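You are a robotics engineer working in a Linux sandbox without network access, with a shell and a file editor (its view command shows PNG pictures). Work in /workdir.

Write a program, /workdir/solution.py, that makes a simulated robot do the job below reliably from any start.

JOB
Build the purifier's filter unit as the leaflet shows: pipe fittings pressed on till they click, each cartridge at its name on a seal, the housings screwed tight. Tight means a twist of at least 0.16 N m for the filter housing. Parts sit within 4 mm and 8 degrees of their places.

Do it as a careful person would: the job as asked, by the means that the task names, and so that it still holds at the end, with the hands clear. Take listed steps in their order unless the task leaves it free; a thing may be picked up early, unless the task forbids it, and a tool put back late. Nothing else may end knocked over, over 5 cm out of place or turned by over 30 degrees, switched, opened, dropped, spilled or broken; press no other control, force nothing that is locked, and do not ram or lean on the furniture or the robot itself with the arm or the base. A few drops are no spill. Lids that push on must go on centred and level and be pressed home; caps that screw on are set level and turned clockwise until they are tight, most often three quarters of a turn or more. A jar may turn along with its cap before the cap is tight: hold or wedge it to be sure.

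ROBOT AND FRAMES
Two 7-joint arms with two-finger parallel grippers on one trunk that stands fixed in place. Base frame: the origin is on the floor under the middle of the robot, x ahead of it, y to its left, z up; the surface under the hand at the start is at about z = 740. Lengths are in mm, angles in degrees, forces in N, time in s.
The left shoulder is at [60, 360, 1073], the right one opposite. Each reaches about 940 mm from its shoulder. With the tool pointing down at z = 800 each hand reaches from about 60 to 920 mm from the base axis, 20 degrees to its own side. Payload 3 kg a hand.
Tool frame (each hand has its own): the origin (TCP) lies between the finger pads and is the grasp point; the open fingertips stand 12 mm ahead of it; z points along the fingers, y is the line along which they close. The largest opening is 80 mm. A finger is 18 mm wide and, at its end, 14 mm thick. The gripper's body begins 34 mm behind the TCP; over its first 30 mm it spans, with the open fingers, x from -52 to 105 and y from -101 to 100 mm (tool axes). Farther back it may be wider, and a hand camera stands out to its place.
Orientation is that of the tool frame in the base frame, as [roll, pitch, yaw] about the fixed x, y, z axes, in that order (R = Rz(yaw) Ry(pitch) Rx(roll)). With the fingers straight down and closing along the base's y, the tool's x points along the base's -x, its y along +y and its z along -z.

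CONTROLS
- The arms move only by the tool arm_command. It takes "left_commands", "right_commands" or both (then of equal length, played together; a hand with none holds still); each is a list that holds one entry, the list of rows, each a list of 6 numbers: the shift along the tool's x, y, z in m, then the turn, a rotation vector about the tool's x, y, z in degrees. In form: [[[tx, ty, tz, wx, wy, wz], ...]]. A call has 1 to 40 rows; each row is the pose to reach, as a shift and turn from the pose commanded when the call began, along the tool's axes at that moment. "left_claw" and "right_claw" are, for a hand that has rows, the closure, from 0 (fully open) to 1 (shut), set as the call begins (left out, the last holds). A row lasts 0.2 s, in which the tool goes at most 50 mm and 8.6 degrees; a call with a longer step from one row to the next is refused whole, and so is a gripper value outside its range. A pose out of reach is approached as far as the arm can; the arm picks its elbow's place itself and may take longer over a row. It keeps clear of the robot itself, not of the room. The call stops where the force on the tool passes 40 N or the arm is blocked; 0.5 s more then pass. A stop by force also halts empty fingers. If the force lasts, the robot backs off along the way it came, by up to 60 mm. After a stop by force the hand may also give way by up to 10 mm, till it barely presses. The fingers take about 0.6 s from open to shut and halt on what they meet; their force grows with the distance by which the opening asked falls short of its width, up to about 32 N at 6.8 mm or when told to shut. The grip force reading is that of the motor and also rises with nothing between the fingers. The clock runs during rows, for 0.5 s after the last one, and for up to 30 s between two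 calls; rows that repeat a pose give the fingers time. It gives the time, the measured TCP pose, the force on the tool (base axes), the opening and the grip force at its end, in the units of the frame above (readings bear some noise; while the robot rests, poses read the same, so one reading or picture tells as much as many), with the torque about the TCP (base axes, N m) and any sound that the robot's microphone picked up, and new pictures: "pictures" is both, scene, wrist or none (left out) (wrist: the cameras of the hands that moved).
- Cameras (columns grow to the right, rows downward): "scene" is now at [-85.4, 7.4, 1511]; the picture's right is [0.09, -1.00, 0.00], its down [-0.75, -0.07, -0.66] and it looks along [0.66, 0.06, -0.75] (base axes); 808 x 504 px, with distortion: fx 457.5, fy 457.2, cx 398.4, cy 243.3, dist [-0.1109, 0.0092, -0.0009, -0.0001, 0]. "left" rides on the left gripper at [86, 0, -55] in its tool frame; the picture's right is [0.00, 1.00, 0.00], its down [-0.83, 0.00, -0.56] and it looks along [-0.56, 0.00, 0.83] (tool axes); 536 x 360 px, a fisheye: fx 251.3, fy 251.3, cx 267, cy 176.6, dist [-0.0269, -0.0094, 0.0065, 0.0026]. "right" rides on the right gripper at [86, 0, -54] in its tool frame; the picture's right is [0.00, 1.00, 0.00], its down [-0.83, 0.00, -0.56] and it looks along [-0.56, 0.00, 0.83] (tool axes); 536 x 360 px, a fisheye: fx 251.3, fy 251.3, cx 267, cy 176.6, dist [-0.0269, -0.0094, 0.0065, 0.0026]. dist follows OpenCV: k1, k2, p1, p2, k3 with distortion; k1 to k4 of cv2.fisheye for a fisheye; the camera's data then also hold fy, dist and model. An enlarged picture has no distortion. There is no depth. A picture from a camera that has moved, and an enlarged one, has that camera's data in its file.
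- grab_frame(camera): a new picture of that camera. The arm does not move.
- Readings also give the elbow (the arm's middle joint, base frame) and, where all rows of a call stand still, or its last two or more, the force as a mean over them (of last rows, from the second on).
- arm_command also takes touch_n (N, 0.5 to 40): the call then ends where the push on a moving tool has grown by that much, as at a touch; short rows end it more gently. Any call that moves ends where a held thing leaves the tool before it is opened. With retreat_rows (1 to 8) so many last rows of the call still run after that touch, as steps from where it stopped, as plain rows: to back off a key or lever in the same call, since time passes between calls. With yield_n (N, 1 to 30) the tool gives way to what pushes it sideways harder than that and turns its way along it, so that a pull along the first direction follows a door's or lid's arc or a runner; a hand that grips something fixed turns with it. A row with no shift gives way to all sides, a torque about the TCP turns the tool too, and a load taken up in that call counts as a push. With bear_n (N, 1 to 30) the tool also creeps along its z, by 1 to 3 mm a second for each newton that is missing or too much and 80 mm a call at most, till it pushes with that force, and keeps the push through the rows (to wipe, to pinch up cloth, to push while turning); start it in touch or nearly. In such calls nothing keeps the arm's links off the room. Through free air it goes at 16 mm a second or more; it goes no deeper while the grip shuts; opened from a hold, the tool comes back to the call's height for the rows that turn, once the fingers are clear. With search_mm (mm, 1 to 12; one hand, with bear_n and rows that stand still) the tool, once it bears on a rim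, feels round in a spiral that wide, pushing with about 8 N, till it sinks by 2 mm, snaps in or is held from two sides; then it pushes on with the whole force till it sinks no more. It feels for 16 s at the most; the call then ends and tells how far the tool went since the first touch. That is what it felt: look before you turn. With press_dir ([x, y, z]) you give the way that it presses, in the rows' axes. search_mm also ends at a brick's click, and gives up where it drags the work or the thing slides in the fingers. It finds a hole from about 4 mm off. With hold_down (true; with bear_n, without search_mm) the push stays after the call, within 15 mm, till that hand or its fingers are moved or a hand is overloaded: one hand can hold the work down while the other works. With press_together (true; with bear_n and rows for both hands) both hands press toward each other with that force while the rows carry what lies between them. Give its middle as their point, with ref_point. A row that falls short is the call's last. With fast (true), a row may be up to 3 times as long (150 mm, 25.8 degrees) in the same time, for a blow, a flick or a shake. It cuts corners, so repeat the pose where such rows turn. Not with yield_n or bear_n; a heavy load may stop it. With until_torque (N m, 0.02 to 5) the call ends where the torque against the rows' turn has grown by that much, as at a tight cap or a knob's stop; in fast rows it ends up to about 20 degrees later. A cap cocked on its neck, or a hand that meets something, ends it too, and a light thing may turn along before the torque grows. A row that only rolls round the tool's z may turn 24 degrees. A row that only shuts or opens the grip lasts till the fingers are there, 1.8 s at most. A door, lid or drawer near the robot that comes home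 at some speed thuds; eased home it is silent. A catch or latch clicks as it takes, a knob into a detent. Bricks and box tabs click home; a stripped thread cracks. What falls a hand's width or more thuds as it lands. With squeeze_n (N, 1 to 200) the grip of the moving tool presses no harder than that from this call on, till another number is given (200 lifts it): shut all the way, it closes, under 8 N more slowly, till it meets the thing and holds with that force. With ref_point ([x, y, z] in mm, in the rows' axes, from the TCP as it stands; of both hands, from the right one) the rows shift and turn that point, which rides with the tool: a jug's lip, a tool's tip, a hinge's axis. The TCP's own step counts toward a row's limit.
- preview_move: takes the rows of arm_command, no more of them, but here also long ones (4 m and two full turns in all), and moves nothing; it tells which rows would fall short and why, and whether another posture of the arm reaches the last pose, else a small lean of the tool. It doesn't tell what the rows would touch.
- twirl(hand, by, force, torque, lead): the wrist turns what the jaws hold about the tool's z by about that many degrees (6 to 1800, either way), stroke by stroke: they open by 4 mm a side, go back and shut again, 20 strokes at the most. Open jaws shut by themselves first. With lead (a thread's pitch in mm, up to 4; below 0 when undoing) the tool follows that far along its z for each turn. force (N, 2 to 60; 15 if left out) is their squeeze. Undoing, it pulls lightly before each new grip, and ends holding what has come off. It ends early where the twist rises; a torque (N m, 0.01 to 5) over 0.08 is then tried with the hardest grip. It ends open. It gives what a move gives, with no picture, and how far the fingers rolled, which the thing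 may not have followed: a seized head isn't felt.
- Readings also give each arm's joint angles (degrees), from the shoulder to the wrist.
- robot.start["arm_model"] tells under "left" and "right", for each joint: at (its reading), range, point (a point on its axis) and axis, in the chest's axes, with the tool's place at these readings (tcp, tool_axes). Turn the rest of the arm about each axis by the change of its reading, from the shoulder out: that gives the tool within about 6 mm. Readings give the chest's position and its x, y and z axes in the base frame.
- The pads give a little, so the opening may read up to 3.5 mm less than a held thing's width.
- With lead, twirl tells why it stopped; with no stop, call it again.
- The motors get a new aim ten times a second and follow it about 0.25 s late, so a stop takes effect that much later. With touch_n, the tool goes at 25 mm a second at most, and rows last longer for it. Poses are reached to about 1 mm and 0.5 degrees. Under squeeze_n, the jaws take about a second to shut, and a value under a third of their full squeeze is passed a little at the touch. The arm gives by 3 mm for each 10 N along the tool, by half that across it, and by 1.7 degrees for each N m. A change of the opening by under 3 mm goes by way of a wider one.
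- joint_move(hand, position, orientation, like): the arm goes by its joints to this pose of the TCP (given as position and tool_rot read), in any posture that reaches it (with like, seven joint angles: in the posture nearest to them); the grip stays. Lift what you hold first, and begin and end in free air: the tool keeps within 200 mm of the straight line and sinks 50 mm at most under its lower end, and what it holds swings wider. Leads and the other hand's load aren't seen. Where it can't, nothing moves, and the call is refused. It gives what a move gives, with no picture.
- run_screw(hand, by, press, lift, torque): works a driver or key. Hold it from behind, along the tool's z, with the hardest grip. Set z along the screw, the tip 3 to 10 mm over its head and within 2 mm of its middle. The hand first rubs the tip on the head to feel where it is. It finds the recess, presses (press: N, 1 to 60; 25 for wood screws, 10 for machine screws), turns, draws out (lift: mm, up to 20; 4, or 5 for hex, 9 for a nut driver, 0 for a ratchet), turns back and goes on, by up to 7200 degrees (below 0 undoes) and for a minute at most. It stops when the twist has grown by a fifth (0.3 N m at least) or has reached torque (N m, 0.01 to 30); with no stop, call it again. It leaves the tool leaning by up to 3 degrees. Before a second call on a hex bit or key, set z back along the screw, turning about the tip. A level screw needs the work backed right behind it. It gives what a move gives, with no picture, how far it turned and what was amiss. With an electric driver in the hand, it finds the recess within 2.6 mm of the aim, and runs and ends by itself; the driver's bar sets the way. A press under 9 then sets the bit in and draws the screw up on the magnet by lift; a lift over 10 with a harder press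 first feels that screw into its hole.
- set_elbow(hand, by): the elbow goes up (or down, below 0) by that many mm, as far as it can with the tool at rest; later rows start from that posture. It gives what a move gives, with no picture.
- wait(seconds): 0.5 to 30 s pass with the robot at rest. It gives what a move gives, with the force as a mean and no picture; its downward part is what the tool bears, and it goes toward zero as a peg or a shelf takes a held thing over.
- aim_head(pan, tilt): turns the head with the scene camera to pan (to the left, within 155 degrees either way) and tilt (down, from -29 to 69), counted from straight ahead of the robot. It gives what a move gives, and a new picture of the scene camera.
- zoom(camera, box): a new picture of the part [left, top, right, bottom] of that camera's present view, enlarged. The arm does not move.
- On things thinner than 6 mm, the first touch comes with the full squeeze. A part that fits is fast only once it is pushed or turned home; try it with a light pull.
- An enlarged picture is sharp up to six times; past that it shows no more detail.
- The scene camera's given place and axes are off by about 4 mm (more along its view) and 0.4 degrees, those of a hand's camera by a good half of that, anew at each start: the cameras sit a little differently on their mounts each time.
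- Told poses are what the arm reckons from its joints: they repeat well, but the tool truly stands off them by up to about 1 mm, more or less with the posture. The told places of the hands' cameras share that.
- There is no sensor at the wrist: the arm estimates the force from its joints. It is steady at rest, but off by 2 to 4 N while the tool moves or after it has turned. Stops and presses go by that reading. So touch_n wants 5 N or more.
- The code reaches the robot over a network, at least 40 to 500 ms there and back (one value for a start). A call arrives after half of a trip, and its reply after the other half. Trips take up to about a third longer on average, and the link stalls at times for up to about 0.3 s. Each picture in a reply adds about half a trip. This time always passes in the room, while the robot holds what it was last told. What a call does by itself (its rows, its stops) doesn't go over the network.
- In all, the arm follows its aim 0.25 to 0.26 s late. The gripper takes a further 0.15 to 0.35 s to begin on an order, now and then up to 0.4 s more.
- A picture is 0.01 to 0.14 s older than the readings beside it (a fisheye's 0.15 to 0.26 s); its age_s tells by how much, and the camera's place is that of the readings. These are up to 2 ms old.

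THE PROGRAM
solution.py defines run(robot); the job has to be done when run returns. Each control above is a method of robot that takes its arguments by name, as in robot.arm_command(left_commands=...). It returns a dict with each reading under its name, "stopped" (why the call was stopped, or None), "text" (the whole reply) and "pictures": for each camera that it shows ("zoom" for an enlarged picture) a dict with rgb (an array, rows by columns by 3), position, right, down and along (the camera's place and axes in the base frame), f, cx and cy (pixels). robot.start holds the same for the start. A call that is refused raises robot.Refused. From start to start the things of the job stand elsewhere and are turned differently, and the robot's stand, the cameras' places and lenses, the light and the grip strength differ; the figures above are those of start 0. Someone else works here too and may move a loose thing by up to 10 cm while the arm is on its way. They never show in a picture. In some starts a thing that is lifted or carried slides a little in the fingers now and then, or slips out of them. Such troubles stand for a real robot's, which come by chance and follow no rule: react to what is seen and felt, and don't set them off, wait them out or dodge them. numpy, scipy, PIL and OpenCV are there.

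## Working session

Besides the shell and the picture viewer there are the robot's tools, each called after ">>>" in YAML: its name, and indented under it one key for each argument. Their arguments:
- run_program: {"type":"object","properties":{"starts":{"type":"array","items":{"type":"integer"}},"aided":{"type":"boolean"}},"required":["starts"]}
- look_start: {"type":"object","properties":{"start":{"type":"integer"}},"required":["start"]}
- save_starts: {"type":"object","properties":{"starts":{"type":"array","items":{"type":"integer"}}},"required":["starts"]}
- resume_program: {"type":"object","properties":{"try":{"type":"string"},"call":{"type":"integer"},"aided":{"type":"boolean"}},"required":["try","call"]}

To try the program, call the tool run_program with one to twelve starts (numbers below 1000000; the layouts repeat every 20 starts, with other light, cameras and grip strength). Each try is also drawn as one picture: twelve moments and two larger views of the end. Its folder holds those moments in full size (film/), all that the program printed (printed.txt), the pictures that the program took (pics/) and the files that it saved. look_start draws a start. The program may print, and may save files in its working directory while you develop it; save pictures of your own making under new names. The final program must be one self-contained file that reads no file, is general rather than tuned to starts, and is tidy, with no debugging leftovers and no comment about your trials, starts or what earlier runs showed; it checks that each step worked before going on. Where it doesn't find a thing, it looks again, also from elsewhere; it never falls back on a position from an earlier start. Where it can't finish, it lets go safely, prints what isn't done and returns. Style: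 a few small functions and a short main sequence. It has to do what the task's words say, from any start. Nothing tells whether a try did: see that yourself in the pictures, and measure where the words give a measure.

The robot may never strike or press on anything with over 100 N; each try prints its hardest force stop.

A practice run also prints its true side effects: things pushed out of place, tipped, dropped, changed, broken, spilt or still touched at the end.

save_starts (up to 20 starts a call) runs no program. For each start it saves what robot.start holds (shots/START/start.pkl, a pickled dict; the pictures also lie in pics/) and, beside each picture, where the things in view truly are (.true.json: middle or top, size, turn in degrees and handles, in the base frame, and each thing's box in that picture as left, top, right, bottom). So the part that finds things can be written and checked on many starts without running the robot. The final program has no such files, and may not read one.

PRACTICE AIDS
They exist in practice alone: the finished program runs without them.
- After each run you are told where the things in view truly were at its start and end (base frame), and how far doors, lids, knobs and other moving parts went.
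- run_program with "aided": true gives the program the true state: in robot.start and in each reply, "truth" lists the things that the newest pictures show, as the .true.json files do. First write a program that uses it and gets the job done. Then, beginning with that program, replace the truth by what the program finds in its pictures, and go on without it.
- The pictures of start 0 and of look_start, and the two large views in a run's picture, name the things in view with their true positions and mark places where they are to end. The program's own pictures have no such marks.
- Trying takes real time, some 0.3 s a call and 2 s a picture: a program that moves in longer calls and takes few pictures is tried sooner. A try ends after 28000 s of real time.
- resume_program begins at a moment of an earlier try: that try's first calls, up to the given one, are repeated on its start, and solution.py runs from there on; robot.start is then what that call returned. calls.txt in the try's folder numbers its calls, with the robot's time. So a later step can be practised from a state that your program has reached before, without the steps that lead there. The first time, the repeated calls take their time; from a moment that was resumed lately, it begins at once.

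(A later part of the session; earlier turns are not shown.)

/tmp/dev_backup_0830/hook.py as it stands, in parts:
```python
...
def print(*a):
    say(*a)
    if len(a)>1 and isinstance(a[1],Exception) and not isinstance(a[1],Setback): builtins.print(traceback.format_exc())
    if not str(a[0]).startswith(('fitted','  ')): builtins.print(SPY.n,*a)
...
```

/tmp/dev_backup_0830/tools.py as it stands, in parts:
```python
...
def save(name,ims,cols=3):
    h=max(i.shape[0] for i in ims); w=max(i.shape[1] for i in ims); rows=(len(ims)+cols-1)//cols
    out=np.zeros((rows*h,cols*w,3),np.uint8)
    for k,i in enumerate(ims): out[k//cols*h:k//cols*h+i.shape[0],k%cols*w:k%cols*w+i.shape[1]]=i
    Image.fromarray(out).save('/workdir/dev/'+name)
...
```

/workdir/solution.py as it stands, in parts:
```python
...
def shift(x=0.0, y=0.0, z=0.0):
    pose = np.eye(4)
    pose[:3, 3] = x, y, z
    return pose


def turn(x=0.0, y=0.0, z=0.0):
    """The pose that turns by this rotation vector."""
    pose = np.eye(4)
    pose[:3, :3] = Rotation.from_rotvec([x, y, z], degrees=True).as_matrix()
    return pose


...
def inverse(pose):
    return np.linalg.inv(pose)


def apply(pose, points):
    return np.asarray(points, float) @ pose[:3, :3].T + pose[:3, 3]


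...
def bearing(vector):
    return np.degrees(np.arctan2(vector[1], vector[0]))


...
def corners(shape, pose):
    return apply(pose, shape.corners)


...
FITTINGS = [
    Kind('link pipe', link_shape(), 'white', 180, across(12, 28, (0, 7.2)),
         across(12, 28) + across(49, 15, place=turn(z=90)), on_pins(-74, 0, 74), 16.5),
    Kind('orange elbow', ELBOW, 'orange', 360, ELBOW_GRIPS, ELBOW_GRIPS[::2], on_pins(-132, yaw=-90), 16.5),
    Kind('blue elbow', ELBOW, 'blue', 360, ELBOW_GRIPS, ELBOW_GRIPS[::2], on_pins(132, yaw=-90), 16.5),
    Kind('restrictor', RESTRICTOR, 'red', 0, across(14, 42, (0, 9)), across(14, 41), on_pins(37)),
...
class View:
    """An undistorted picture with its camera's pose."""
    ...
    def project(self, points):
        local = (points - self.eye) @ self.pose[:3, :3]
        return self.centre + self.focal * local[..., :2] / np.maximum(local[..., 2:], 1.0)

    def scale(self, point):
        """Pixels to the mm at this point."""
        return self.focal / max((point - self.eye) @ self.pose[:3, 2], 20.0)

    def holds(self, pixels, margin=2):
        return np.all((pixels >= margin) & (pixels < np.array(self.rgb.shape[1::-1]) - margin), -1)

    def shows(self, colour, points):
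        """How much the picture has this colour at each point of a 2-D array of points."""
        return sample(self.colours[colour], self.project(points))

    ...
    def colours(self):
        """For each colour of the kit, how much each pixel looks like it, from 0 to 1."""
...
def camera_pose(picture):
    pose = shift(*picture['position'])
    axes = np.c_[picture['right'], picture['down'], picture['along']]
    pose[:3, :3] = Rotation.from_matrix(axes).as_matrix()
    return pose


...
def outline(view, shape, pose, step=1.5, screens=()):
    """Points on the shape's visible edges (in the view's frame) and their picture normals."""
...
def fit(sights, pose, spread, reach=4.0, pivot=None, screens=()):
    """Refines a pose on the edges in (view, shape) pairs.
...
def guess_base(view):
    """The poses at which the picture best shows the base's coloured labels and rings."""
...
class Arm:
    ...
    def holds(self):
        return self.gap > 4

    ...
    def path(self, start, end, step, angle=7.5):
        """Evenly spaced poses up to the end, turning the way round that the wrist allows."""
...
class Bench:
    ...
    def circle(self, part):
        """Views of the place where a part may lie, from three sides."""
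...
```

```bash
cd /workdir && sed -n 330,760p solution.py
```

```text
    @cached_property
    def tones(self):
        """Brightness and two tints, weighted so that shadows count for little."""
        weights = np.float32([[0.35, 1.5, -0.5], [0.35, 0, 1.0], [0.35, -1.5, -0.5]])
        return np.log(self.rgb + 0.1) @ weights

    @cached_property
    def edges(self):
        """Doubled-angle direction of the colour edges, of length 1 where they are strong."""
        tones = cv2.GaussianBlur(self.tones, (0, 0), 0.9)
        dx, dy = (cv2.Sobel(tones, -1, *order, scale=1 / 8) for order in ((1, 0), (0, 1)))
        xx, yy, xy = (cv2.GaussianBlur((a * b).sum(2), (0, 0), 0.7)
                      for a, b in ((dx, dx), (dy, dy), (dx, dy)))
        return np.dstack([xx - yy, 2 * xy]) / (xx + yy + 0.035 ** 2)[..., None]


def camera_pose(picture):
    pose = shift(*picture['position'])
    axes = np.c_[picture['right'], picture['down'], picture['along']]
    pose[:3, :3] = Rotation.from_matrix(axes).as_matrix()
    return pose


class Camera:
    """Takes enlarged pictures; its first one sets the colour balance by the wooden table top."""

    def __init__(self, robot, name):
        self.robot, self.name, self.lens = robot, name, robot.start['pictures'][name]
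        self.gain = None

    def take(self, box):
        size = self.lens['rgb'].shape[1::-1]
        box = [int(edge) for edge in np.clip(box, 0, size * 2)]
        picture = self.robot.zoom(camera=self.name, box=box)['pictures']['zoom']
        rgb = picture['rgb'].astype(np.float32) / 255
        if self.gain is None:
            hue, saturation, value = cv2.split(cv2.cvtColor(cv2.blur(rgb, (5, 5)), cv2.COLOR_RGB2HSV))
            wood = (abs(hue - 31) < 13) & (abs(saturation - 0.5) < 0.19) & (value > 0.15)
            self.gain = WOOD / np.median(rgb[wood], 0) if wood.any() else np.float32(1)
        return View(rgb * self.gain, camera_pose(picture), picture['f'], (picture['cx'], picture['cy']))


def sample(image, pixels):
    """Values of an image at a 2-D array of pixel positions; zero outside."""
    if not pixels.size:
        return np.zeros(pixels.shape[:2] + image.shape[2:], np.float32)
    pieces = np.array_split(pixels.astype(np.float32), len(pixels) // 30000 + 1)
    return np.concatenate([cv2.remap(image, piece, None, cv2.INTER_LINEAR) for piece in pieces])


def unhidden(view, points, screens):
    """Which points are in the picture and not behind any of the (shape, pose) screens."""
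    keep = view.holds(view.project(points))
    for shape, pose in screens:
        back = inverse(pose)
        keep[keep] = ~shape.hides(apply(back, view.eye), apply(back, points[keep]))
    return keep


# ---------------------------------------------------------------- fitting outlines

def along_loop(points, pixels, step):
    """Evenly spaced points on a closed curve, with the curve's normals in the picture."""
    sides = np.roll(pixels, -1, 0) - pixels
    lengths = np.hypot(*sides.T) + 1e-9
    ends = np.cumsum(lengths)
    at = np.arange(step / 2, min(ends[-1], 3000 * step), step)
    side = np.searchsorted(ends, at)
    share = 1 - (ends[side] - at) / lengths[side]
    spots = points[side] + share[:, None] * (np.roll(points, -1, 0) - points)[side]
    return spots, (sides / lengths[:, None])[side] @ [[0, -1], [1, 0]]


def outline(view, shape, pose, step=1.5, screens=()):
    """Points on the shape's visible edges (in the view's frame) and their picture normals."""
    step = max(step * view.scale(apply(pose, shape.centre)), 1.5)
    hulls, loops = [], []
    for solid in shape.solids:
        points = apply(pose, solid)
        pixels = view.project(points)
        order = cv2.convexHull(pixels.astype(np.float32), returnPoints=False).ravel()
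        hulls.append(pixels[order])
        loops.append(along_loop(points[order], pixels[order], step))
    rim = sum(len(spots) for spots, _ in loops)
    for mark in (apply(pose, mark) for mark in shape.marks):
        if np.cross(mark[1] - mark[0], mark[2] - mark[1]) @ (view.eye - mark[0]) > 0:
            loops.append(along_loop(mark, view.project(mark), step))
    points, normals = (np.vstack(column) for column in zip(*loops))
    keep = unhidden(view, points, screens)
    keep[rim:] &= unhidden(view, points[rim:], [(shape, pose)])
    just_outside = view.project(points[:rim]) + 0.05 * step * normals[:rim]
    for hull in hulls:
        outward = (np.roll(hull, -1, 0) - hull) @ [[0, -1], [1, 0]]
        keep[:rim] &= (just_outside @ outward.T - (hull * outward).sum(1)).max(1) > 0
    return points[keep], normals[keep]


def find_edges(view, pixels, normals, reach):
    """Distance to the best edge along each normal, and that edge's strength."""
    blur = max(0.7, reach / 12)
    offsets = np.arange(-reach - 3 * blur, reach + 3 * blur + 0.01, blur / 2)
    lines = pixels[:, None] + offsets[:, None] * normals[:, None]
    beside = (normals @ [[0, -1], [1, 0]])[:, None] * blur
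    colours = sum(sample(view.tones, lines + k * beside) for k in (-1.5, 0, 1.5)) / 3
    colours = cv2.GaussianBlur(colours, (13, 1), 2)
    slope = np.linalg.norm(np.gradient(colours, axis=1), axis=2) * 5
    slope *= view.holds(lines, 3 * blur)
    crests = (slope >= np.roll(slope, 1, 1)) & (slope > np.roll(slope, -1, 1))
    merit = np.sqrt(slope) * crests * (abs(offsets) <= reach) * np.exp(-(offsets / reach) ** 2)
    best, rows = np.clip(merit.argmax(1), 1, len(offsets) - 2), np.arange(len(pixels))
    before, peak, after = (slope[rows, best + k] for k in (-1, 0, 1))
    fine = np.clip(0.5 * (before - after) / np.minimum(before + after - 2 * peak, -1e-9), -1, 1)
    return offsets[best] + fine * blur / 2, peak * (merit.max(1) > 0)


def fit(sights, pose, spread, reach=4.0, pivot=None, screens=()):
    """Refines a pose on the edges in (view, shape) pairs.

    The spread says how far the pose may be off: along the frame's axes, then about them through
    the pivot. Returns the pose and the share of the visible outline that lies on edges.
    """
    spread = np.maximum(np.r_[spread[:3], np.radians(spread[3:])], 1e-5)
    pivot = pose[:3, 3] if pivot is None else pivot
    start, change, support = pose, np.zeros(6), 0.0
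    for stage in (1, 0.6, 0.35, 0.2, 0.12):
        rows, gaps, strengths, slack = [], [], [], []
        for view, shape in sights:
            points, normals = outline(view, shape, pose, shape.radius ** 0.5 / 5, screens)
            if len(points) < 12:
                return start, 0.0
            scale, pixels = view.scale(points.mean(0)), view.project(points)
            width = max(reach * stage * scale, 2.5, 0.8 * scale)
            gap, strength = find_edges(view, pixels, normals, width)
            pull = np.stack([((view.project(points + 0.1 * axis) - pixels) * normals).sum(1) * 10
                             for axis in np.eye(3)], 1)
            rows.append(np.c_[pull, np.cross(points - pivot, pull)] / scale)
            gaps.append(gap / scale)
            strengths.append(strength)
            slack.append(np.full(len(gap), width / scale / 3))
        rows, gaps, strengths, slack = map(np.concatenate, (rows, gaps, strengths, slack))
        trust, step = np.clip(strengths / 0.12, 0, 1) ** 2, np.zeros(6)
        for _ in range(5):
            weight = trust / (1 + ((gaps - rows @ step) / slack) ** 2) ** 2 / (2 * slack) ** 2
            step = np.linalg.solve((rows.T * weight) @ rows + np.diag(spread ** -2),
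                                   rows.T @ (weight * gaps) - change / spread ** 2)
        change += step
        pose = shift(*(pivot + change[:3])) @ turn(*np.degrees(change[3:])) @ shift(*-pivot) @ start
        support = np.mean((abs(gaps - rows @ step) < 1.6 * slack) & (strengths > 0.05))
    return pose, support


def mount_error(view, gap):
    """How far a hand's camera stands from its told place, judged by the open fingers' pads.

    The view is in the tool frame. Each pad's dark side is matched in the plane where it lies.
    """
    fine, pads = 0.1, []
    z, y = np.meshgrid(np.arange(-22, 24, fine), np.arange(-20, 20, fine), indexing='ij')
    pad = np.zeros((280, 180), np.float32)
    cv2.fillPoly(pad, [np.array([(0, 250), (120, 250), (120, 100), (108, 100), (0, 5)])], 1)
    template = cv2.GaussianBlur(pad, (0, 0), 8) - pad
    template[:30] = template[:, :50] = 0
    for side in (-1, 1):
        plane = np.dstack([np.full_like(z, PAD_CORNER[0]), side * (y + gap / 2 + PAD_CORNER[1]), z])
        light = np.log(sample(view.rgb, view.project(plane)).mean(2) + 0.03)
        light = np.minimum(light, np.percentile(light[130:330, 60:260], 10) + 0.8)
        row, column = cv2.minMaxLoc(cv2.matchTemplate(light, template, cv2.TM_CCORR))[3][::-1]
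        pads.append(plane[row + 100, column + 120])
    size = (gap + 2 * PAD_CORNER[1]) / (pads[1][1] - pads[0][1])
    return PAD_CORNER * [1, 0, 1] - view.eye - size * (np.mean(pads, 0) - view.eye)


# ---------------------------------------------------------------- finding things

ON_TABLE = [6, 6, 0, 0, 0, 8]


def highest(scored):
    """The (score, pose) pair with the highest score."""
    return max(scored, key=lambda entry: entry[0])


def leading(scored, count):
    """The poses of the (score, pose) pairs with the highest scores."""
    return [pose for _, pose in sorted(scored, key=lambda entry: -entry[0])[:count]]


def table_grid(middle, half, spacing):
    steps = np.arange(-half, half + 0.1, spacing)
    return block(middle[0] + steps, middle[1] + steps, [TABLE])


def coarse(view, point, scale=0.8):
    """The view shrunk to no more than so many pixels a mm."""
    return view.shrunk(min(1.0, scale / view.scale(point)))


def doubled(normals):
    """Directions with their angles doubled, so that opposite ones agree."""
    return np.c_[normals[:, 0] ** 2 - normals[:, 1] ** 2, 2 * normals.prod(1)]


def likeness(view, shape, colour, pose, offsets=np.zeros((1, 3)), screens=()):
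    """How well the picture shows the shape at the pose moved by each offset, from 0 to 1."""
    points, normals = outline(view, shape, pose, shape.radius / 12, screens)
    core = apply(pose, shape.core)
    core = core[unhidden(view, core, screens)]
    if len(points) < 8 or len(core) < 8:
        return np.zeros(len(offsets))
    edges = (sample(view.edges, view.project(points + offsets[:, None])) * doubled(normals)).sum(2).mean(1)
    return edges * np.minimum(view.shows(colour, core + offsets[:, None]).mean(1) / 0.7, 1)


def in_sight(view, shape, pose, screens):
    return unhidden(view, apply(pose, shape.core), screens).mean()


def guess_base(view):
    """The poses at which the picture best shows the base's coloured labels and rings."""
    marks = [(colour, block(x + np.linspace(-28, 28, 7), LABEL_ROW + np.array([-7, 0, 7]), [DECK]))
             for colour, x in (('blue', POSTS[2]), ('green', POSTS[3]))]
    marks += [(colour, ring(6, DECK, x, PIN_ROW, 8))
              for colour, x in (('orange', -132), ('red', 37), ('blue', 132))]
    spots, tries = table_grid((650, 0), 550, 4), []
    for colour, label in marks[:2]:
        seeds = spots[view.shows(colour, spots[:, None] + [0, 0, DECK])[:, 0] > 0.4]
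        for yaw in range(0, 360, 3) if len(seeds) else ():
            frame = turn(z=yaw) @ shift(*-label.mean(0)[:2])
            score = sum(np.minimum(view.shows(c, apply(frame, p) + seeds[:, None]).mean(1), 0.6)
                        for c, p in marks)
            tries.append((score.max(), shift(*seeds[score.argmax()]) @ frame))
    return leading(tries, 6)


def best_shift(view, shape, colour, pose, half, screens=()):
    """The pose moved over the table by up to so far, to where the picture best shows the shape."""
    offsets = table_grid((0, 0), half, 2) * [1, 1, 0]
    score = likeness(coarse(view, pose[:3, 3]), shape, colour, pose, offsets, screens)
    return shift(*offsets[score.argmax()]) @ pose


def find_leaflet(view, base):
    """The leaflet that stands behind the base."""
    view, offsets = coarse(view, base[:3, 3], 0.4), table_grid((0, 0), 130, 4) * [1, 1, 0]
    tries = []
    for yaw in range(-30, 31, 2):
        pose = shift(*base[:3, 3]) @ turn(z=yaw) @ shift(170)
        score = likeness(view, LEAFLET, 'white', pose, offsets)
        tries.append((score.max(), shift(*offsets[score.argmax()]) @ pose))
    return fit([(view, LEAFLET)], highest(tries)[1], ON_TABLE, 8)[0]


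def scan(views, kind, attitudes, spots, screens=(), detail=0.8):
    """For each spot, the likeness and the pose of the attitude that suits the pictures best."""
    scores, poses = np.zeros(len(spots)), np.zeros((len(spots), 4, 4))
    if not len(spots):
        return scores, poses
    views = [coarse(view, spots.mean(0), detail) for view in views]
    tiles = np.unique((spots - spots.min(0)) // [60, 60, 200], axis=0, return_inverse=True)[1].ravel()
    for tile, attitude in product(set(tiles), attitudes):
        inside = np.flatnonzero(tiles == tile)
        middle = spots[inside].mean(0)
        score = np.mean([likeness(view, kind.shape, kind.colour, shift(*middle) @ attitude,
                                  spots[inside] - middle, screens) for view in views], 0)
        better = inside[score > scores[inside]]
        scores[inside], poses[better] = np.maximum(score, scores[inside]), attitude
    poses[:, :3, 3] += spots
    return scores, poses


def peaks(scores, poses, spots, count, spacing=16):
    """The poses with the best scores, one for each neighbourhood."""
    found, scores = [], scores.copy()
    while len(found) < count and scores.max(initial=0) > 0.2:
        found.append(poses[scores.argmax()])
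        scores[np.linalg.norm(spots - spots[scores.argmax()], axis=1) < spacing] = 0
    return found


def refine(views, kind, pose, screens, spread=None, reach=3.0):
    """Fits a part near this pose, keeping its height and lean unless a spread is given.

    Returns its likeness and its pose.
    """
    shape, spread = kind.shape, spread or [4, 4, 0, 0, 0, 12 if kind.period or pose[2, 2] < 0.9 else 0]
    sights = [(view, shape) for view in views]
    pose = fit(sights, pose, spread, reach, apply(pose, shape.centre), screens)[0]
    scores = [likeness(coarse(view, pose[:3, 3]), shape, kind.colour, pose, screens=screens)[0]
              * min(1.0, in_sight(view, shape, pose, screens) / 0.5) for view in views]
    return np.mean(scores), pose


def find_standing(view, kind, spots, screens, count):
    """The best (likeness, pose) pairs for parts of a kind standing at any of the table's spots."""
    shape, small = kind.shape, coarse(view, spots.mean(0))
    probes = [apply(turn(z=yaw), shape.core[:20]) for yaw in range(0, kind.period or 1, 45)]
    spots = spots[np.any([small.shows(kind.colour, spots[:, None] + p).mean(1) > 0.4 for p in probes], 0)]
    foot = ring(np.hypot(*shape.corners[:, :2].T).max() + 8, count=12)
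    spots = spots[small.shows('wood', spots[:, None] + foot).mean(1) > 0.15]
    spots = spots[unhidden(small, spots + [0, 0, shape.top], screens)]
    attitudes = [turn(z=yaw) for yaw in range(0, kind.period or 1, 15)]
    return [refine([view], kind, pose, screens)
            for pose in peaks(*scan([view], kind, attitudes, spots), spots, count)]


def coloured(views, kind, spots):
    """Those of the spots that have enough of the kind's colour around them in the pictures."""
    probes = np.random.default_rng(0).normal(0, kind.shape.radius / 5, (24, 3))
    shares = [view.shows(kind.colour, spots[:, None] + probes).mean(1) for view in views]
    return spots[np.median(shares, 0) > 0.2]


def novelty(view, shape, pose, things):
    """The share of the shape's outline that the outlines of these things do not account for."""
    def strokes(thing):
        points, normals = outline(view, *thing)
        return np.c_[view.project(points) / view.scale(pose[:3, 3]), 2 * doubled(normals)]

    gaps = cKDTree(np.vstack([strokes(thing) for thing in things])).query(strokes((shape, pose)))[0]
    return np.mean(gaps > 2.2) if len(gaps) else 0.0


def guess_fallen(view, kind, spots, screens):
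    """The best (likeness, pose) pairs for a part that rests in any way on one of the spots."""
    shape, up = kind.shape, np.array([0, 0, kind.shape.high[1]])
    spots = coloured([view], kind, spots[view.holds(view.project(spots))] + up)
    spots = spots[unhidden(view, spots + up, screens)] - up
    attitudes = [resting(shape, turn(z=yaw) @ turn(x=lean))
                 for lean in (0, 93, 180) + (-93,) * (kind.period == 360)
                 for yaw in range(0, 360 if lean % 180 else kind.period or 1, 12)]
    fits = [refine([view], kind, pose, screens, [5, 5, 5, 8, 8, 10], 2 + shape.radius / 15)
            for pose in peaks(*scan([view], kind, attitudes, spots, detail=22 / shape.radius), spots, 12)]
    return [(score * novelty(view, shape, pose, screens), pose) for score, pose in fits]


def find_fallen(views, kind, spots, guess, screens):
    """The likeness and pose of a part in any attitude, with its middle near one of the spots."""
    shape, spots = kind.shape, coloured(views, kind, spots)
    attitudes = [turn(z=yaw) @ turn(x=lean) @ turn(z=spin - yaw) @ shift(*-shape.centre)
                 for lean in range(0, 181, 18)
                 for yaw in np.linspace(0, 360, 1 + round(19 * np.sin(np.radians(lean))), endpoint=False)
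                 for spin in range(0, kind.period or 1, 30)]
    seeds = peaks(*scan(views, kind, attitudes, spots, screens, 16 / shape.radius), spots, 8, 3)
    best = (0.0, guess)
    for pose in seeds + [guess] + [seed @ shift(z=shape.top) @ turn(x=180) for seed in seeds[:3]]:
        for reach, rise in ((shape.radius / 5, 6), (shape.radius / 8, 6), (3, 0), (3, 0)):
            pose = shift(z=max(0, TABLE - lowest(shape, pose))) @ pose
            score, pose = refine(views, kind, pose, screens, [6, 6, rise, 15, 15, 15], reach)
        score *= np.mean([novelty(view, shape, pose, screens) for view in views])
        best = highest([best, (score, pose)])
    return best


# ---------------------------------------------------------------- what stands where

@dataclass(eq=False)
class Part:
    """A part with its pose; once fitted, also its seat in the base's frame and how far it is screwed on."""
    kind: Kind
    pose: np.ndarray
    seat: np.ndarray = None
    turned: float = 0.0

    @property
    def middle(self):
        return apply(self.pose, self.kind.shape.centre)

    @property
    def astray(self):
        """Whether it is neither fitted nor standing on the table."""
        return self.seat is None and not np.allclose(self.pose, standing(self.pose), atol=0.01)


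@dataclass(eq=False)
class Guess:
    """A part as it may lie, with its likeness; the eye is known till it has had a close look."""
    score: float
    part: Part
    eye: np.ndarray = None


def leaning(kind, pose):
    """The angle by which a part in this pose is off upright."""
    up = abs(pose[2, 2]) if kind.reversible else pose[2, 2]
    return np.degrees(np.arccos(np.clip(up, -1, 1)))


def settled(kind, pose, limit):
    """The pose made upright if it leans by less than the limit, and set on the table if near it."""
    if kind.reversible and pose[2, 2] < 0:
        pose = pose @ shift(z=kind.shape.top) @ turn(x=180)
    if leaning(kind, pose) > limit:
        return pose
    return standing(pose) if pose[2, 3] < TABLE + 20 else raised(standing(pose), pose[2, 3])


def overlap(shape, pose, other, place):
    """How deep the first shape reaches into the other; below zero if they stand apart."""
    distance = np.linalg.norm(apply(pose, shape.centre) - apply(place, other.centre))
    if distance > shape.radius + other.radius + 30:
        return -30.0
    points = apply(inverse(place) @ pose, shape.skin)
    near = np.all((points > other.low - 30) & (points < other.high + 30), 1)
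    return other.depth(points[near]).max(initial=-30.0)


class World:
    """The base, the leaflet and the parts as they were last seen, and the table around them."""

    def __init__(self):
        self.base, self.leaflet, self.carried = None, None, None
        self.parts, self.forgotten, self.waiting, self.bumps = [], [], [], []
        self.spots = table_grid((650, 0), 700, 10)
        self.side = int(len(self.spots) ** 0.5)
        self.clear = np.ones(len(self.spots), bool)
        self.setbacks, self.dice = 0, np.random.default_rng(0)

    def loose(self, kind=None):
        return [part for part in self.parts if part.seat is None and kind in (None, part.kind)]

    def things(self, *but):
        fixed = [(BASE, self.base), (LEAFLET, self.leaflet)]
        return [thing for thing in fixed if thing[1] is not None] + [
            (part.kind.shape, part.pose) for part in self.parts if part not in but]

    def missing(self):
        known = [part.kind for part in self.parts] + [self.carried]
        return [kind for kind in KINDS if known.count(kind) < len(kind.seats)]

    def forget(self, part):
        self.parts.remove(part)
```

```bash
cd /workdir && cmp solution.py /tmp/solution_0830.py && echo same && cat > /tmp/measure_fit.py <<'E'
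import sys,glob,os,json,re
import numpy as np
from PIL import Image
from multiprocessing import Pool
sys.path.insert(0,'/workdir')
import solution as S
END={401:(684,-7,-89),402:(702,127,-89),404:(705,142,-89),406:(690,147,-90),407:(676,185,-90),408:(714,71,-81),
     415:(710,43,-96),417:(700,42,75),420:(682,12,-90),423:(719,39,-78),425:(725,135,-90),431:(703,30,-73)}
def load(f,gain):
    j=json.load(open(f[:-4]+'.json'))
    rgb=np.asarray(Image.open(f).convert('RGB')).astype(np.float32)/255
    return S.View(rgb*gain,S.camera_pose(j),j['f'],(j['cx'],j['cy']))
def one(d):
    fs=sorted(glob.glob(d+'/pics/*zoom.png'),key=lambda f:int(os.path.basename(f).split('_')[0]))
    views=[(f,load(f,np.float32(1))) for f in fs]
    hand=[(f,v) for f,v in views if v.eye[2]<1300]
    n=int(d[-3:])
    if n in END:
        x,y,a=END[n]; base=S.shift(x,y,740)@S.turn(z=a)
    else:
        # the base from the last hand views: a coarse search on its labels
        cands=[]
        for f,v in hand[-45:]:
            if (v.colours['green']>0.5).sum()<500 or (v.colours['blue']>0.5).sum()<500: continue
            try: gs=S.guess_base(v)
            except Exception: continue
            for g in gs[:2]:
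                p,s=S.fit([(v,S.BASE)],g,S.ON_TABLE,6)
                cands.append((s,p))
            if len(cands)>=16: break
        def total(p): return np.mean([S.fit([(v,S.BASE)],p,[2,2,0,0,0,1],2)[1] for f,v in hand[-40::5]])
        base=max((p for s,p in sorted(cands,key=lambda c:-c[0])[:6]),key=total)
    out=[]
    for kind in S.FITTINGS[1:]:
        res=[]
        for f,v in hand[len(hand)*1//3:]:
            pose=base@kind.seats[0]
            if not v.holds(v.project(S.corners(kind.shape,pose)),4).all(): continue
            if v.scale(pose[:3,3])<1.2: continue
            if v.shows(kind.colour,S.apply(pose,kind.shape.core)[None]).mean()<0.55: continue
            b,sb=S.fit([(v,S.BASE)],base,[4,4,0,0,0,2],4)
            if sb<0.35: continue
            p,s=S.fit([(v,kind.shape)],b@kind.seats[0],[2,2,2,0,0,15 if kind.period else 0],3)
            p,s=S.fit([(v,kind.shape)],p,[2,2,2,0,0,15 if kind.period else 0],2)
            if s<0.7: continue
            rel=S.inverse(b@kind.seats[0])@p
            res.append((np.linalg.norm(rel[:3,3]),S.bearing(rel[:,0])))
        r=np.array(res)
        out.append(f'{kind.name[:6]} n={len(r):2d} '+(f'off {np.median(r[:,0]):.1f} mm yaw {np.median(r[:,1]):+.1f}' if len(r) else ' '*19))
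    return d[5:]+'  '+' | '.join(out)
if __name__=='__main__':
    with Pool(4) as p:
        for l in p.imap(one,sorted(glob.glob('runs/02[01]_start*'))): print(l,flush=True)
E
OMP_NUM_THREADS=1 timeout 560 python3 /tmp/measure_fit.py
```

```text
same
020_start400  orange n= 9 off 1.6 mm yaw +1.9 | blue e n=10 off 1.8 mm yaw -0.6 | restri n= 8 off 1.4 mm yaw -0.0
020_start403  orange n= 4 off 1.3 mm yaw -0.2 | blue e n= 4 off 1.4 mm yaw +1.6 | restri n= 2 off 0.7 mm yaw -0.0
020_start405  orange n= 9 off 1.8 mm yaw +2.8 | blue e n= 7 off 1.6 mm yaw +0.9 | restri n= 9 off 2.2 mm yaw -0.0
020_start409  orange n= 7 off 1.3 mm yaw +2.3 | blue e n= 2 off 3.2 mm yaw -0.4 | restri n= 3 off 1.5 mm yaw -0.0
020_start410  orange n= 3 off 1.6 mm yaw +3.4 | blue e n= 8 off 2.4 mm yaw -3.6 | restri n= 6 off 1.8 mm yaw +0.0
020_start411  orange n= 0                     | blue e n= 5 off 1.3 mm yaw -1.4 | restri n= 7 off 1.4 mm yaw +0.0
020_start412  orange n= 6 off 1.6 mm yaw +0.1 | blue e n=13 off 1.1 mm yaw -1.9 | restri n=11 off 1.5 mm yaw -0.0
020_start413  orange n= 7 off 0.9 mm yaw +0.2 | blue e n= 8 off 1.7 mm yaw -4.9 | restri n= 8 off 2.2 mm yaw -0.0
020_start414  orange n= 5 off 1.3 mm yaw +0.9 | blue e n= 7 off 1.5 mm yaw +0.3 | restri n=11 off 1.2 mm yaw +0.0
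020_start416  orange n= 4 off 1.5 mm yaw +2.1 | blue e n=11 off 1.2 mm yaw +0.3 | restri n=11 off 1.4 mm yaw +0.0
020_start418  orange n= 1 off 1.9 mm yaw +2.4 | blue e n= 9 off 1.8 mm yaw -1.5 | restri n= 8 off 0.9 mm yaw +0.0
020_start419  orange n= 2 off 2.2 mm yaw +0.6 | blue e n= 7 off 1.9 mm yaw -6.6 | restri n= 3 off 1.1 mm yaw -0.0
021_start401  orange n= 3 off 0.7 mm yaw -0.1 | blue e n=11 off 1.7 mm yaw -0.1 | restri n= 9 off 1.2 mm yaw -0.0
021_start402  orange n= 4 off 1.4 mm yaw +3.9 | blue e n= 6 off 1.6 mm yaw -0.9 | restri n= 9 off 1.8 mm yaw +0.0
021_start404  orange n= 8 off 2.3 mm yaw +3.4 | blue e n= 7 off 1.8 mm yaw -2.7 | restri n= 5 off 1.5 mm yaw -0.0
021_start406  orange n= 9 off 1.7 mm yaw +2.5 | blue e n= 7 off 0.9 mm yaw -1.2 | restri n= 7 off 0.6 mm yaw -0.0
021_start407  orange n= 3 off 1.8 mm yaw +4.0 | blue e n= 9 off 1.0 mm yaw +0.5 | restri n= 4 off 1.1 mm yaw -0.0
021_start408  orange n= 0                     | blue e n= 6 off 1.1 mm yaw -2.0 | restri n= 3 off 2.5 mm yaw -0.0
021_start415  orange n= 3 off 1.4 mm yaw +1.4 | blue e n= 7 off 1.3 mm yaw +0.9 | restri n= 3 off 1.0 mm yaw -0.0
021_start417  orange n= 2 off 2.1 mm yaw +3.1 | blue e n= 9 off 0.8 mm yaw -0.7 | restri n=12 off 1.1 mm yaw +0.0
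021_start420  orange n=12 off 2.3 mm yaw +2.6 | blue e n= 9 off 1.7 mm yaw +0.2 | restri n=11 off 1.6 mm yaw -0.0
021_start423  orange n= 6 off 1.4 mm yaw -0.6 | blue e n=12 off 1.3 mm yaw -0.3 | restri n=12 off 2.6 mm yaw -0.0
021_start425  orange n= 7 off 2.2 mm yaw +0.8 | blue e n=12 off 2.0 mm yaw +0.4 | restri n= 7 off 2.0 mm yaw +0.0
021_start431  orange n= 1 off 1.6 mm yaw +5.7 | blue e n= 3 off 1.7 mm yaw -2.6 | restri n= 4 off 1.8 mm yaw -0.0
```

View /workdir/runs/021_start401/film.png

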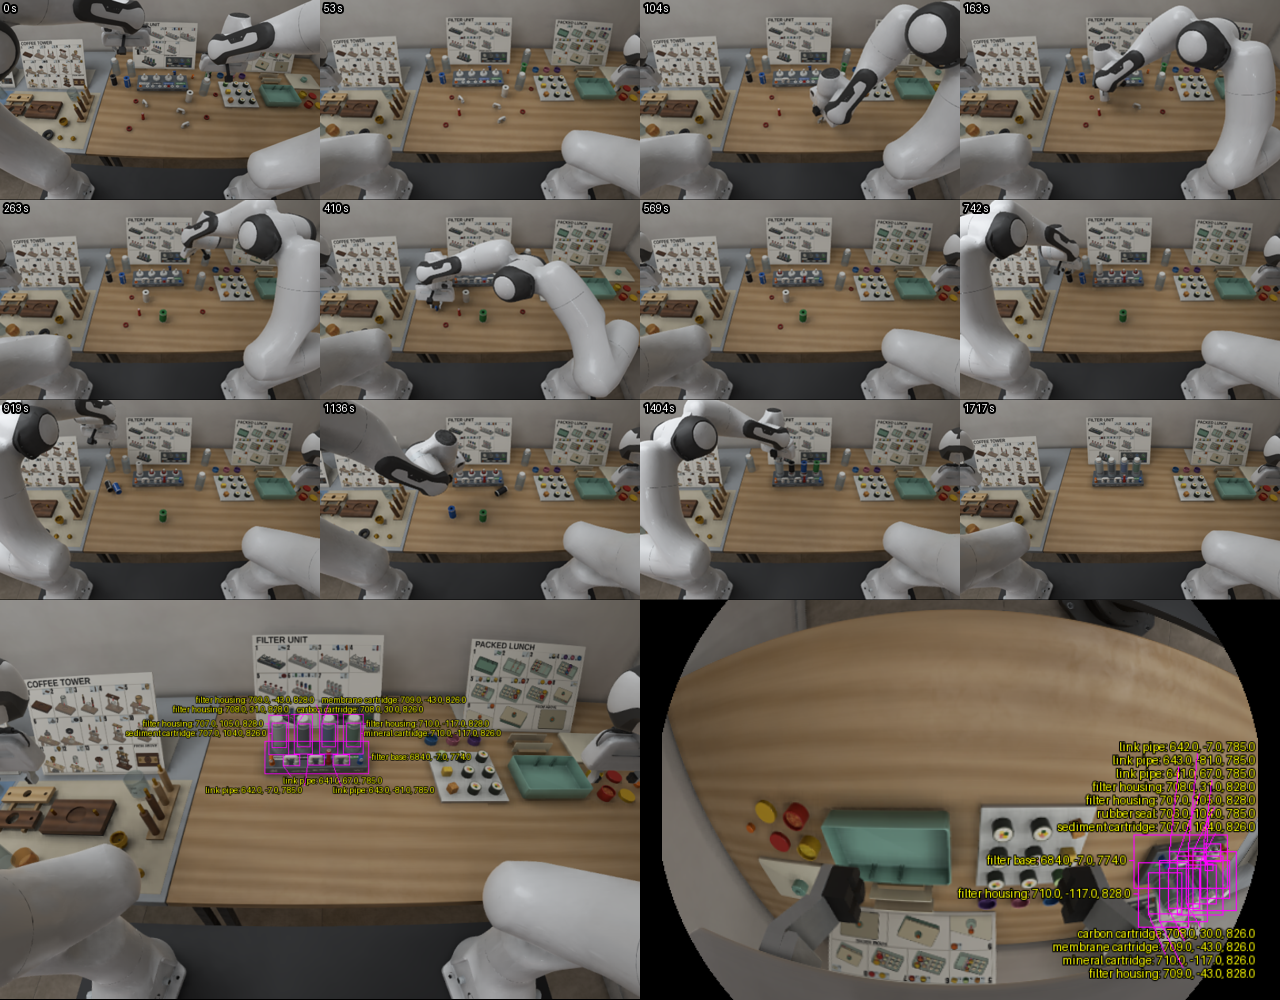

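```bash
cd /workdir && cat > /tmp/measure_one.py <<'E'
import sys,glob,os,json
sys.path.insert(0,'/tmp'); sys.path.insert(0,'/workdir')
import numpy as np, cv2
from PIL import Image, ImageDraw
import solution as S
from measure_fit import load,END
def base_of(d,hand):
    n=int(d[-3:])
    if n in END:
        x,y,a=END[n]; return S.shift(x,y,740)@S.turn(z=a)
    cands=[]
    for f,v in hand[-45:]:
        if (v.colours['green']>0.5).sum()<500 or (v.colours['blue']>0.5).sum()<500: continue
        for g in S.guess_base(v)[:2]:
            p,s=S.fit([(v,S.BASE)],g,S.ON_TABLE,6); cands.append((s,p))
        if len(cands)>=16: break
    total=lambda p: np.mean([S.fit([(v,S.BASE)],p,[2,2,0,0,0,1],2)[1] for f,v in hand[-40::5]])
    return max((p for s,p in sorted(cands,key=lambda c:-c[0])[:6]),key=total)
rows=[]
for d,k in (('runs/020_start419',2),('runs/020_start413',2),('runs/021_start431',1),('runs/021_start407',1)):
    fs=sorted(glob.glob(d+'/pics/*zoom.png'),key=lambda f:int(os.path.basename(f).split('_')[0]))
    hand=[(f,v) for f,v in ((f,load(f,np.float32(1))) for f in fs) if v.eye[2]<1300]
    base=base_of(d,hand); kind=S.FITTINGS[k]; tiles=[]
    for f,v in hand[len(hand)//6:]:
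        pose=base@kind.seats[0]
        if not v.holds(v.project(S.corners(kind.shape,pose)),4).all(): continue
        if v.scale(pose[:3,3])<1.2 or v.shows(kind.colour,S.apply(pose,kind.shape.core)[None]).mean()<0.55: continue
        b,sb=S.fit([(v,S.BASE)],base,[4,4,0,0,0,2],4)
        p,s=S.fit([(v,kind.shape)],b@kind.seats[0],[2,2,2,0,0,15],3)
        p,s=S.fit([(v,kind.shape)],p,[2,2,2,0,0,15],2)
        rel=S.inverse(b@kind.seats[0])@p
        eye=S.apply(S.inverse(b@kind.seats[0]),v.eye)
        print(d[-3:],os.path.basename(f),'scale %.1f sb %.2f s %.2f'%(v.scale(pose[:3,3]),sb,s),rel[:3,3].round(1),'yaw %.1f'%S.bearing(rel[:,0]),'eye',eye.round())
        c=v.project(S.apply(p,kind.shape.centre)); h=int(32*v.scale(pose[:3,3])); z=220/(2*h)
        M=np.float32([[z,0,110-z*c[0]],[0,z,110-z*c[1]]])
        im=cv2.warpAffine((v.rgb*255).clip(0,255).astype(np.uint8),M,(220,220),flags=cv2.INTER_CUBIC)
        nominal=S.shift(*(p[:3,3]-(b@kind.seats[0])[:3,3]))@b@kind.seats[0]
        for q in v.project(S.outline(v,kind.shape,nominal,1.5)[0]):
            cv2.circle(im,tuple(int(round(a)) for a in M@np.r_[q,1]),0,(255,255,0),-1)
        im=Image.fromarray(im); ImageDraw.Draw(im).text((3,3),f'{d[-3:]} {os.path.basename(f)[:3]} {S.bearing(rel[:,0]):+.1f}',fill=(0,255,0))
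        tiles.append((v.scale(pose[:3,3])*s,im))
    rows.append([t for _,t in sorted(tiles,key=lambda t:-t[0])[:6]])
M=Image.new('RGB',(1320,220*len(rows)))
for r,row in enumerate(rows):
    for c,t in enumerate(row): M.paste(t,(220*c,220*r))
M.save('/tmp/elbow_check.png')
E
OMP_NUM_THREADS=1 timeout 560 python3 /tmp/measure_one.py
```

```text
419 241_zoom.png scale 4.2 sb 0.49 s 0.51 [-1.9  1.5  0.4] yaw -0.9 eye [-97.  -0.  82.]
419 254_zoom.png scale 4.5 sb 0.58 s 0.90 [ 2.9  1.7 -4.5] yaw -1.7 eye [-97.  -1.  93.]
419 273_zoom.png scale 2.2 sb 0.68 s 0.92 [ 0.4 -0.1  2.9] yaw -2.2 eye [  1. -11. 150.]
419 329_zoom.png scale 1.2 sb 0.30 s 0.32 [ 1.   0.  -0.2] yaw 6.2 eye [ -21. -239.  126.]
419 396_zoom.png scale 1.8 sb 0.62 s 0.85 [-0.2  1.9  0.4] yaw -6.6 eye [-64.  67. 128.]
419 500_zoom.png scale 1.5 sb 0.58 s 0.91 [-0.1  1.2 -0.9] yaw -7.4 eye [-45.  62. 176.]
419 503_zoom.png scale 2.4 sb 0.55 s 0.79 [-0.1  1.2 -1.3] yaw -8.0 eye [-44.  60. 165.]
419 701_zoom.png scale 2.3 sb 0.53 s 0.81 [-0.5  0.9 -1.6] yaw -5.5 eye [-43.  60. 195.]
419 708_zoom.png scale 3.0 sb 0.58 s 0.74 [-0.   0.9 -1.8] yaw -7.0 eye [-44.  62. 212.]
413 155_zoom.png scale 1.8 sb 0.57 s 0.28 [ 1.2  0.  -0.4] yaw 6.1 eye [ 27. -99. 212.]
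413 243_zoom.png scale 1.7 sb 0.38 s 0.46 [ 0.1 -0.5  0. ] yaw 0.5 eye [ 72.   0. 136.]
413 255_zoom.png scale 4.4 sb 0.46 s 0.56 [0.1 0.2 0.1] yaw 3.4 eye [ 69.   2. 138.]
413 380_zoom.png scale 1.7 sb 0.38 s 0.94 [-0.   1.7 -3. ] yaw -5.0 eye [-65.  49. 148.]
413 435_zoom.png scale 1.5 sb 0.65 s 0.72 [ 0.4  0.2 -1. ] yaw 1.0 eye [ -42. -250.  163.]
413 485_zoom.png scale 1.6 sb 0.47 s 0.95 [-0.6  2.1 -1.6] yaw -5.9 eye [-23.  56. 175.]
413 488_zoom.png scale 2.7 sb 0.47 s 0.77 [-0.6  1.9 -1.8] yaw -5.0 eye [-22.  58. 164.]
413 568_zoom.png scale 1.5 sb 0.57 s 0.80 [ 0.3  0.2 -0.9] yaw -1.6 eye [ -42. -250.  192.]
413 621_zoom.png scale 1.2 sb 0.62 s 1.00 [-0.4  0.6 -0.9] yaw -1.7 eye [-23. -16. 296.]
413 677_zoom.png scale 2.4 sb 0.45 s 0.82 [-0.7  2.  -0.8] yaw -5.0 eye [-21.  57. 194.]
413 684_zoom.png scale 3.2 sb 0.41 s 0.80 [-0.6  0.7 -0.5] yaw -4.8 eye [-21.  57. 211.]
431 178_zoom.png scale 3.7 sb 0.42 s 0.28 [-0.  -0.2  0.2] yaw 2.5 eye [ 86.  -4. 102.]
431 187_zoom.png scale 4.2 sb 0.55 s 0.95 [3.2 0.3 3.1] yaw 5.5 eye [ 86.  -3. 113.]
431 299_zoom.png scale 1.3 sb 0.75 s 0.90 [ 1.1 -0.9  0.8] yaw 5.7 eye [  95. -183.  177.]
431 309_zoom.png scale 2.0 sb 0.34 s 0.31 [-0.8  0.6  1.9] yaw -3.4 eye [-41. -61. 126.]
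431 416_zoom.png scale 1.5 sb 0.31 s 0.52 [1.5 0.8 1. ] yaw -5.7 eye [-44. -63. 176.]
431 419_zoom.png scale 2.3 sb 0.25 s 0.31 [ 0.5 -0.5  0.6] yaw 0.5 eye [-43. -62. 161.]
431 441_zoom.png scale 1.9 sb 0.27 s 0.36 [-1.  -0.7  0.3] yaw 1.5 eye [-66.  10. 174.]
431 523_zoom.png scale 2.2 sb 0.32 s 0.37 [-1.2  1.1  1.2] yaw -7.9 eye [-42. -62. 191.]
431 530_zoom.png scale 2.9 sb 0.27 s 0.27 [0.4 0.  0.5] yaw -0.8 eye [-42. -63. 210.]
431 560_zoom.png scale 2.4 sb 0.23 s 0.36 [-0.8  0.7 -0.6] yaw -17.2 eye [-127.  -35.  205.]
407 203_zoom.png scale 1.8 sb 0.69 s 0.50 [-1.  -0.2  0.5] yaw 0.2 eye [-87.  -0. 111.]
407 206_zoom.png scale 3.6 sb 0.79 s 0.61 [-1.1 -0.8  0.7] yaw 5.3 eye [-84.  -2. 106.]
407 220_zoom.png scale 4.3 sb 0.79 s 0.88 [-0.2 -0.  -0.9] yaw 3.9 eye [-85.  -2. 116.]
407 248_zoom.png scale 1.3 sb 0.83 s 0.87 [0.7 0.5 0.4] yaw -8.8 eye [185. -68. 178.]
407 319_zoom.png scale 2.2 sb 0.59 s 0.47 [ 0.6  0.  -0.7] yaw -11.0 eye [ -6. -40. 125.]
407 480_zoom.png scale 1.9 sb 0.61 s 0.91 [ 1.1  0.2 -2.1] yaw 4.0 eye [-137.  -21.  163.]
407 487_zoom.png scale 2.8 sb 0.52 s 0.84 [ 0.6 -0.1 -1.6] yaw 4.6 eye [-138.  -23.  169.]
407 579_zoom.png scale 2.4 sb 0.54 s 0.64 [ 0.2 -1.6  0.4] yaw 2.6 eye [ -6. -37. 193.]
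407 612_zoom.png scale 2.6 sb 0.46 s 0.64 [-0.8 -1.5  0.2] yaw 5.6 eye [-95. -59. 200.]
407 743_zoom.png scale 1.3 sb 0.54 s 0.78 [ 0.1 -0.3  1.8] yaw -0.8 eye [-41. 339. 188.]
```

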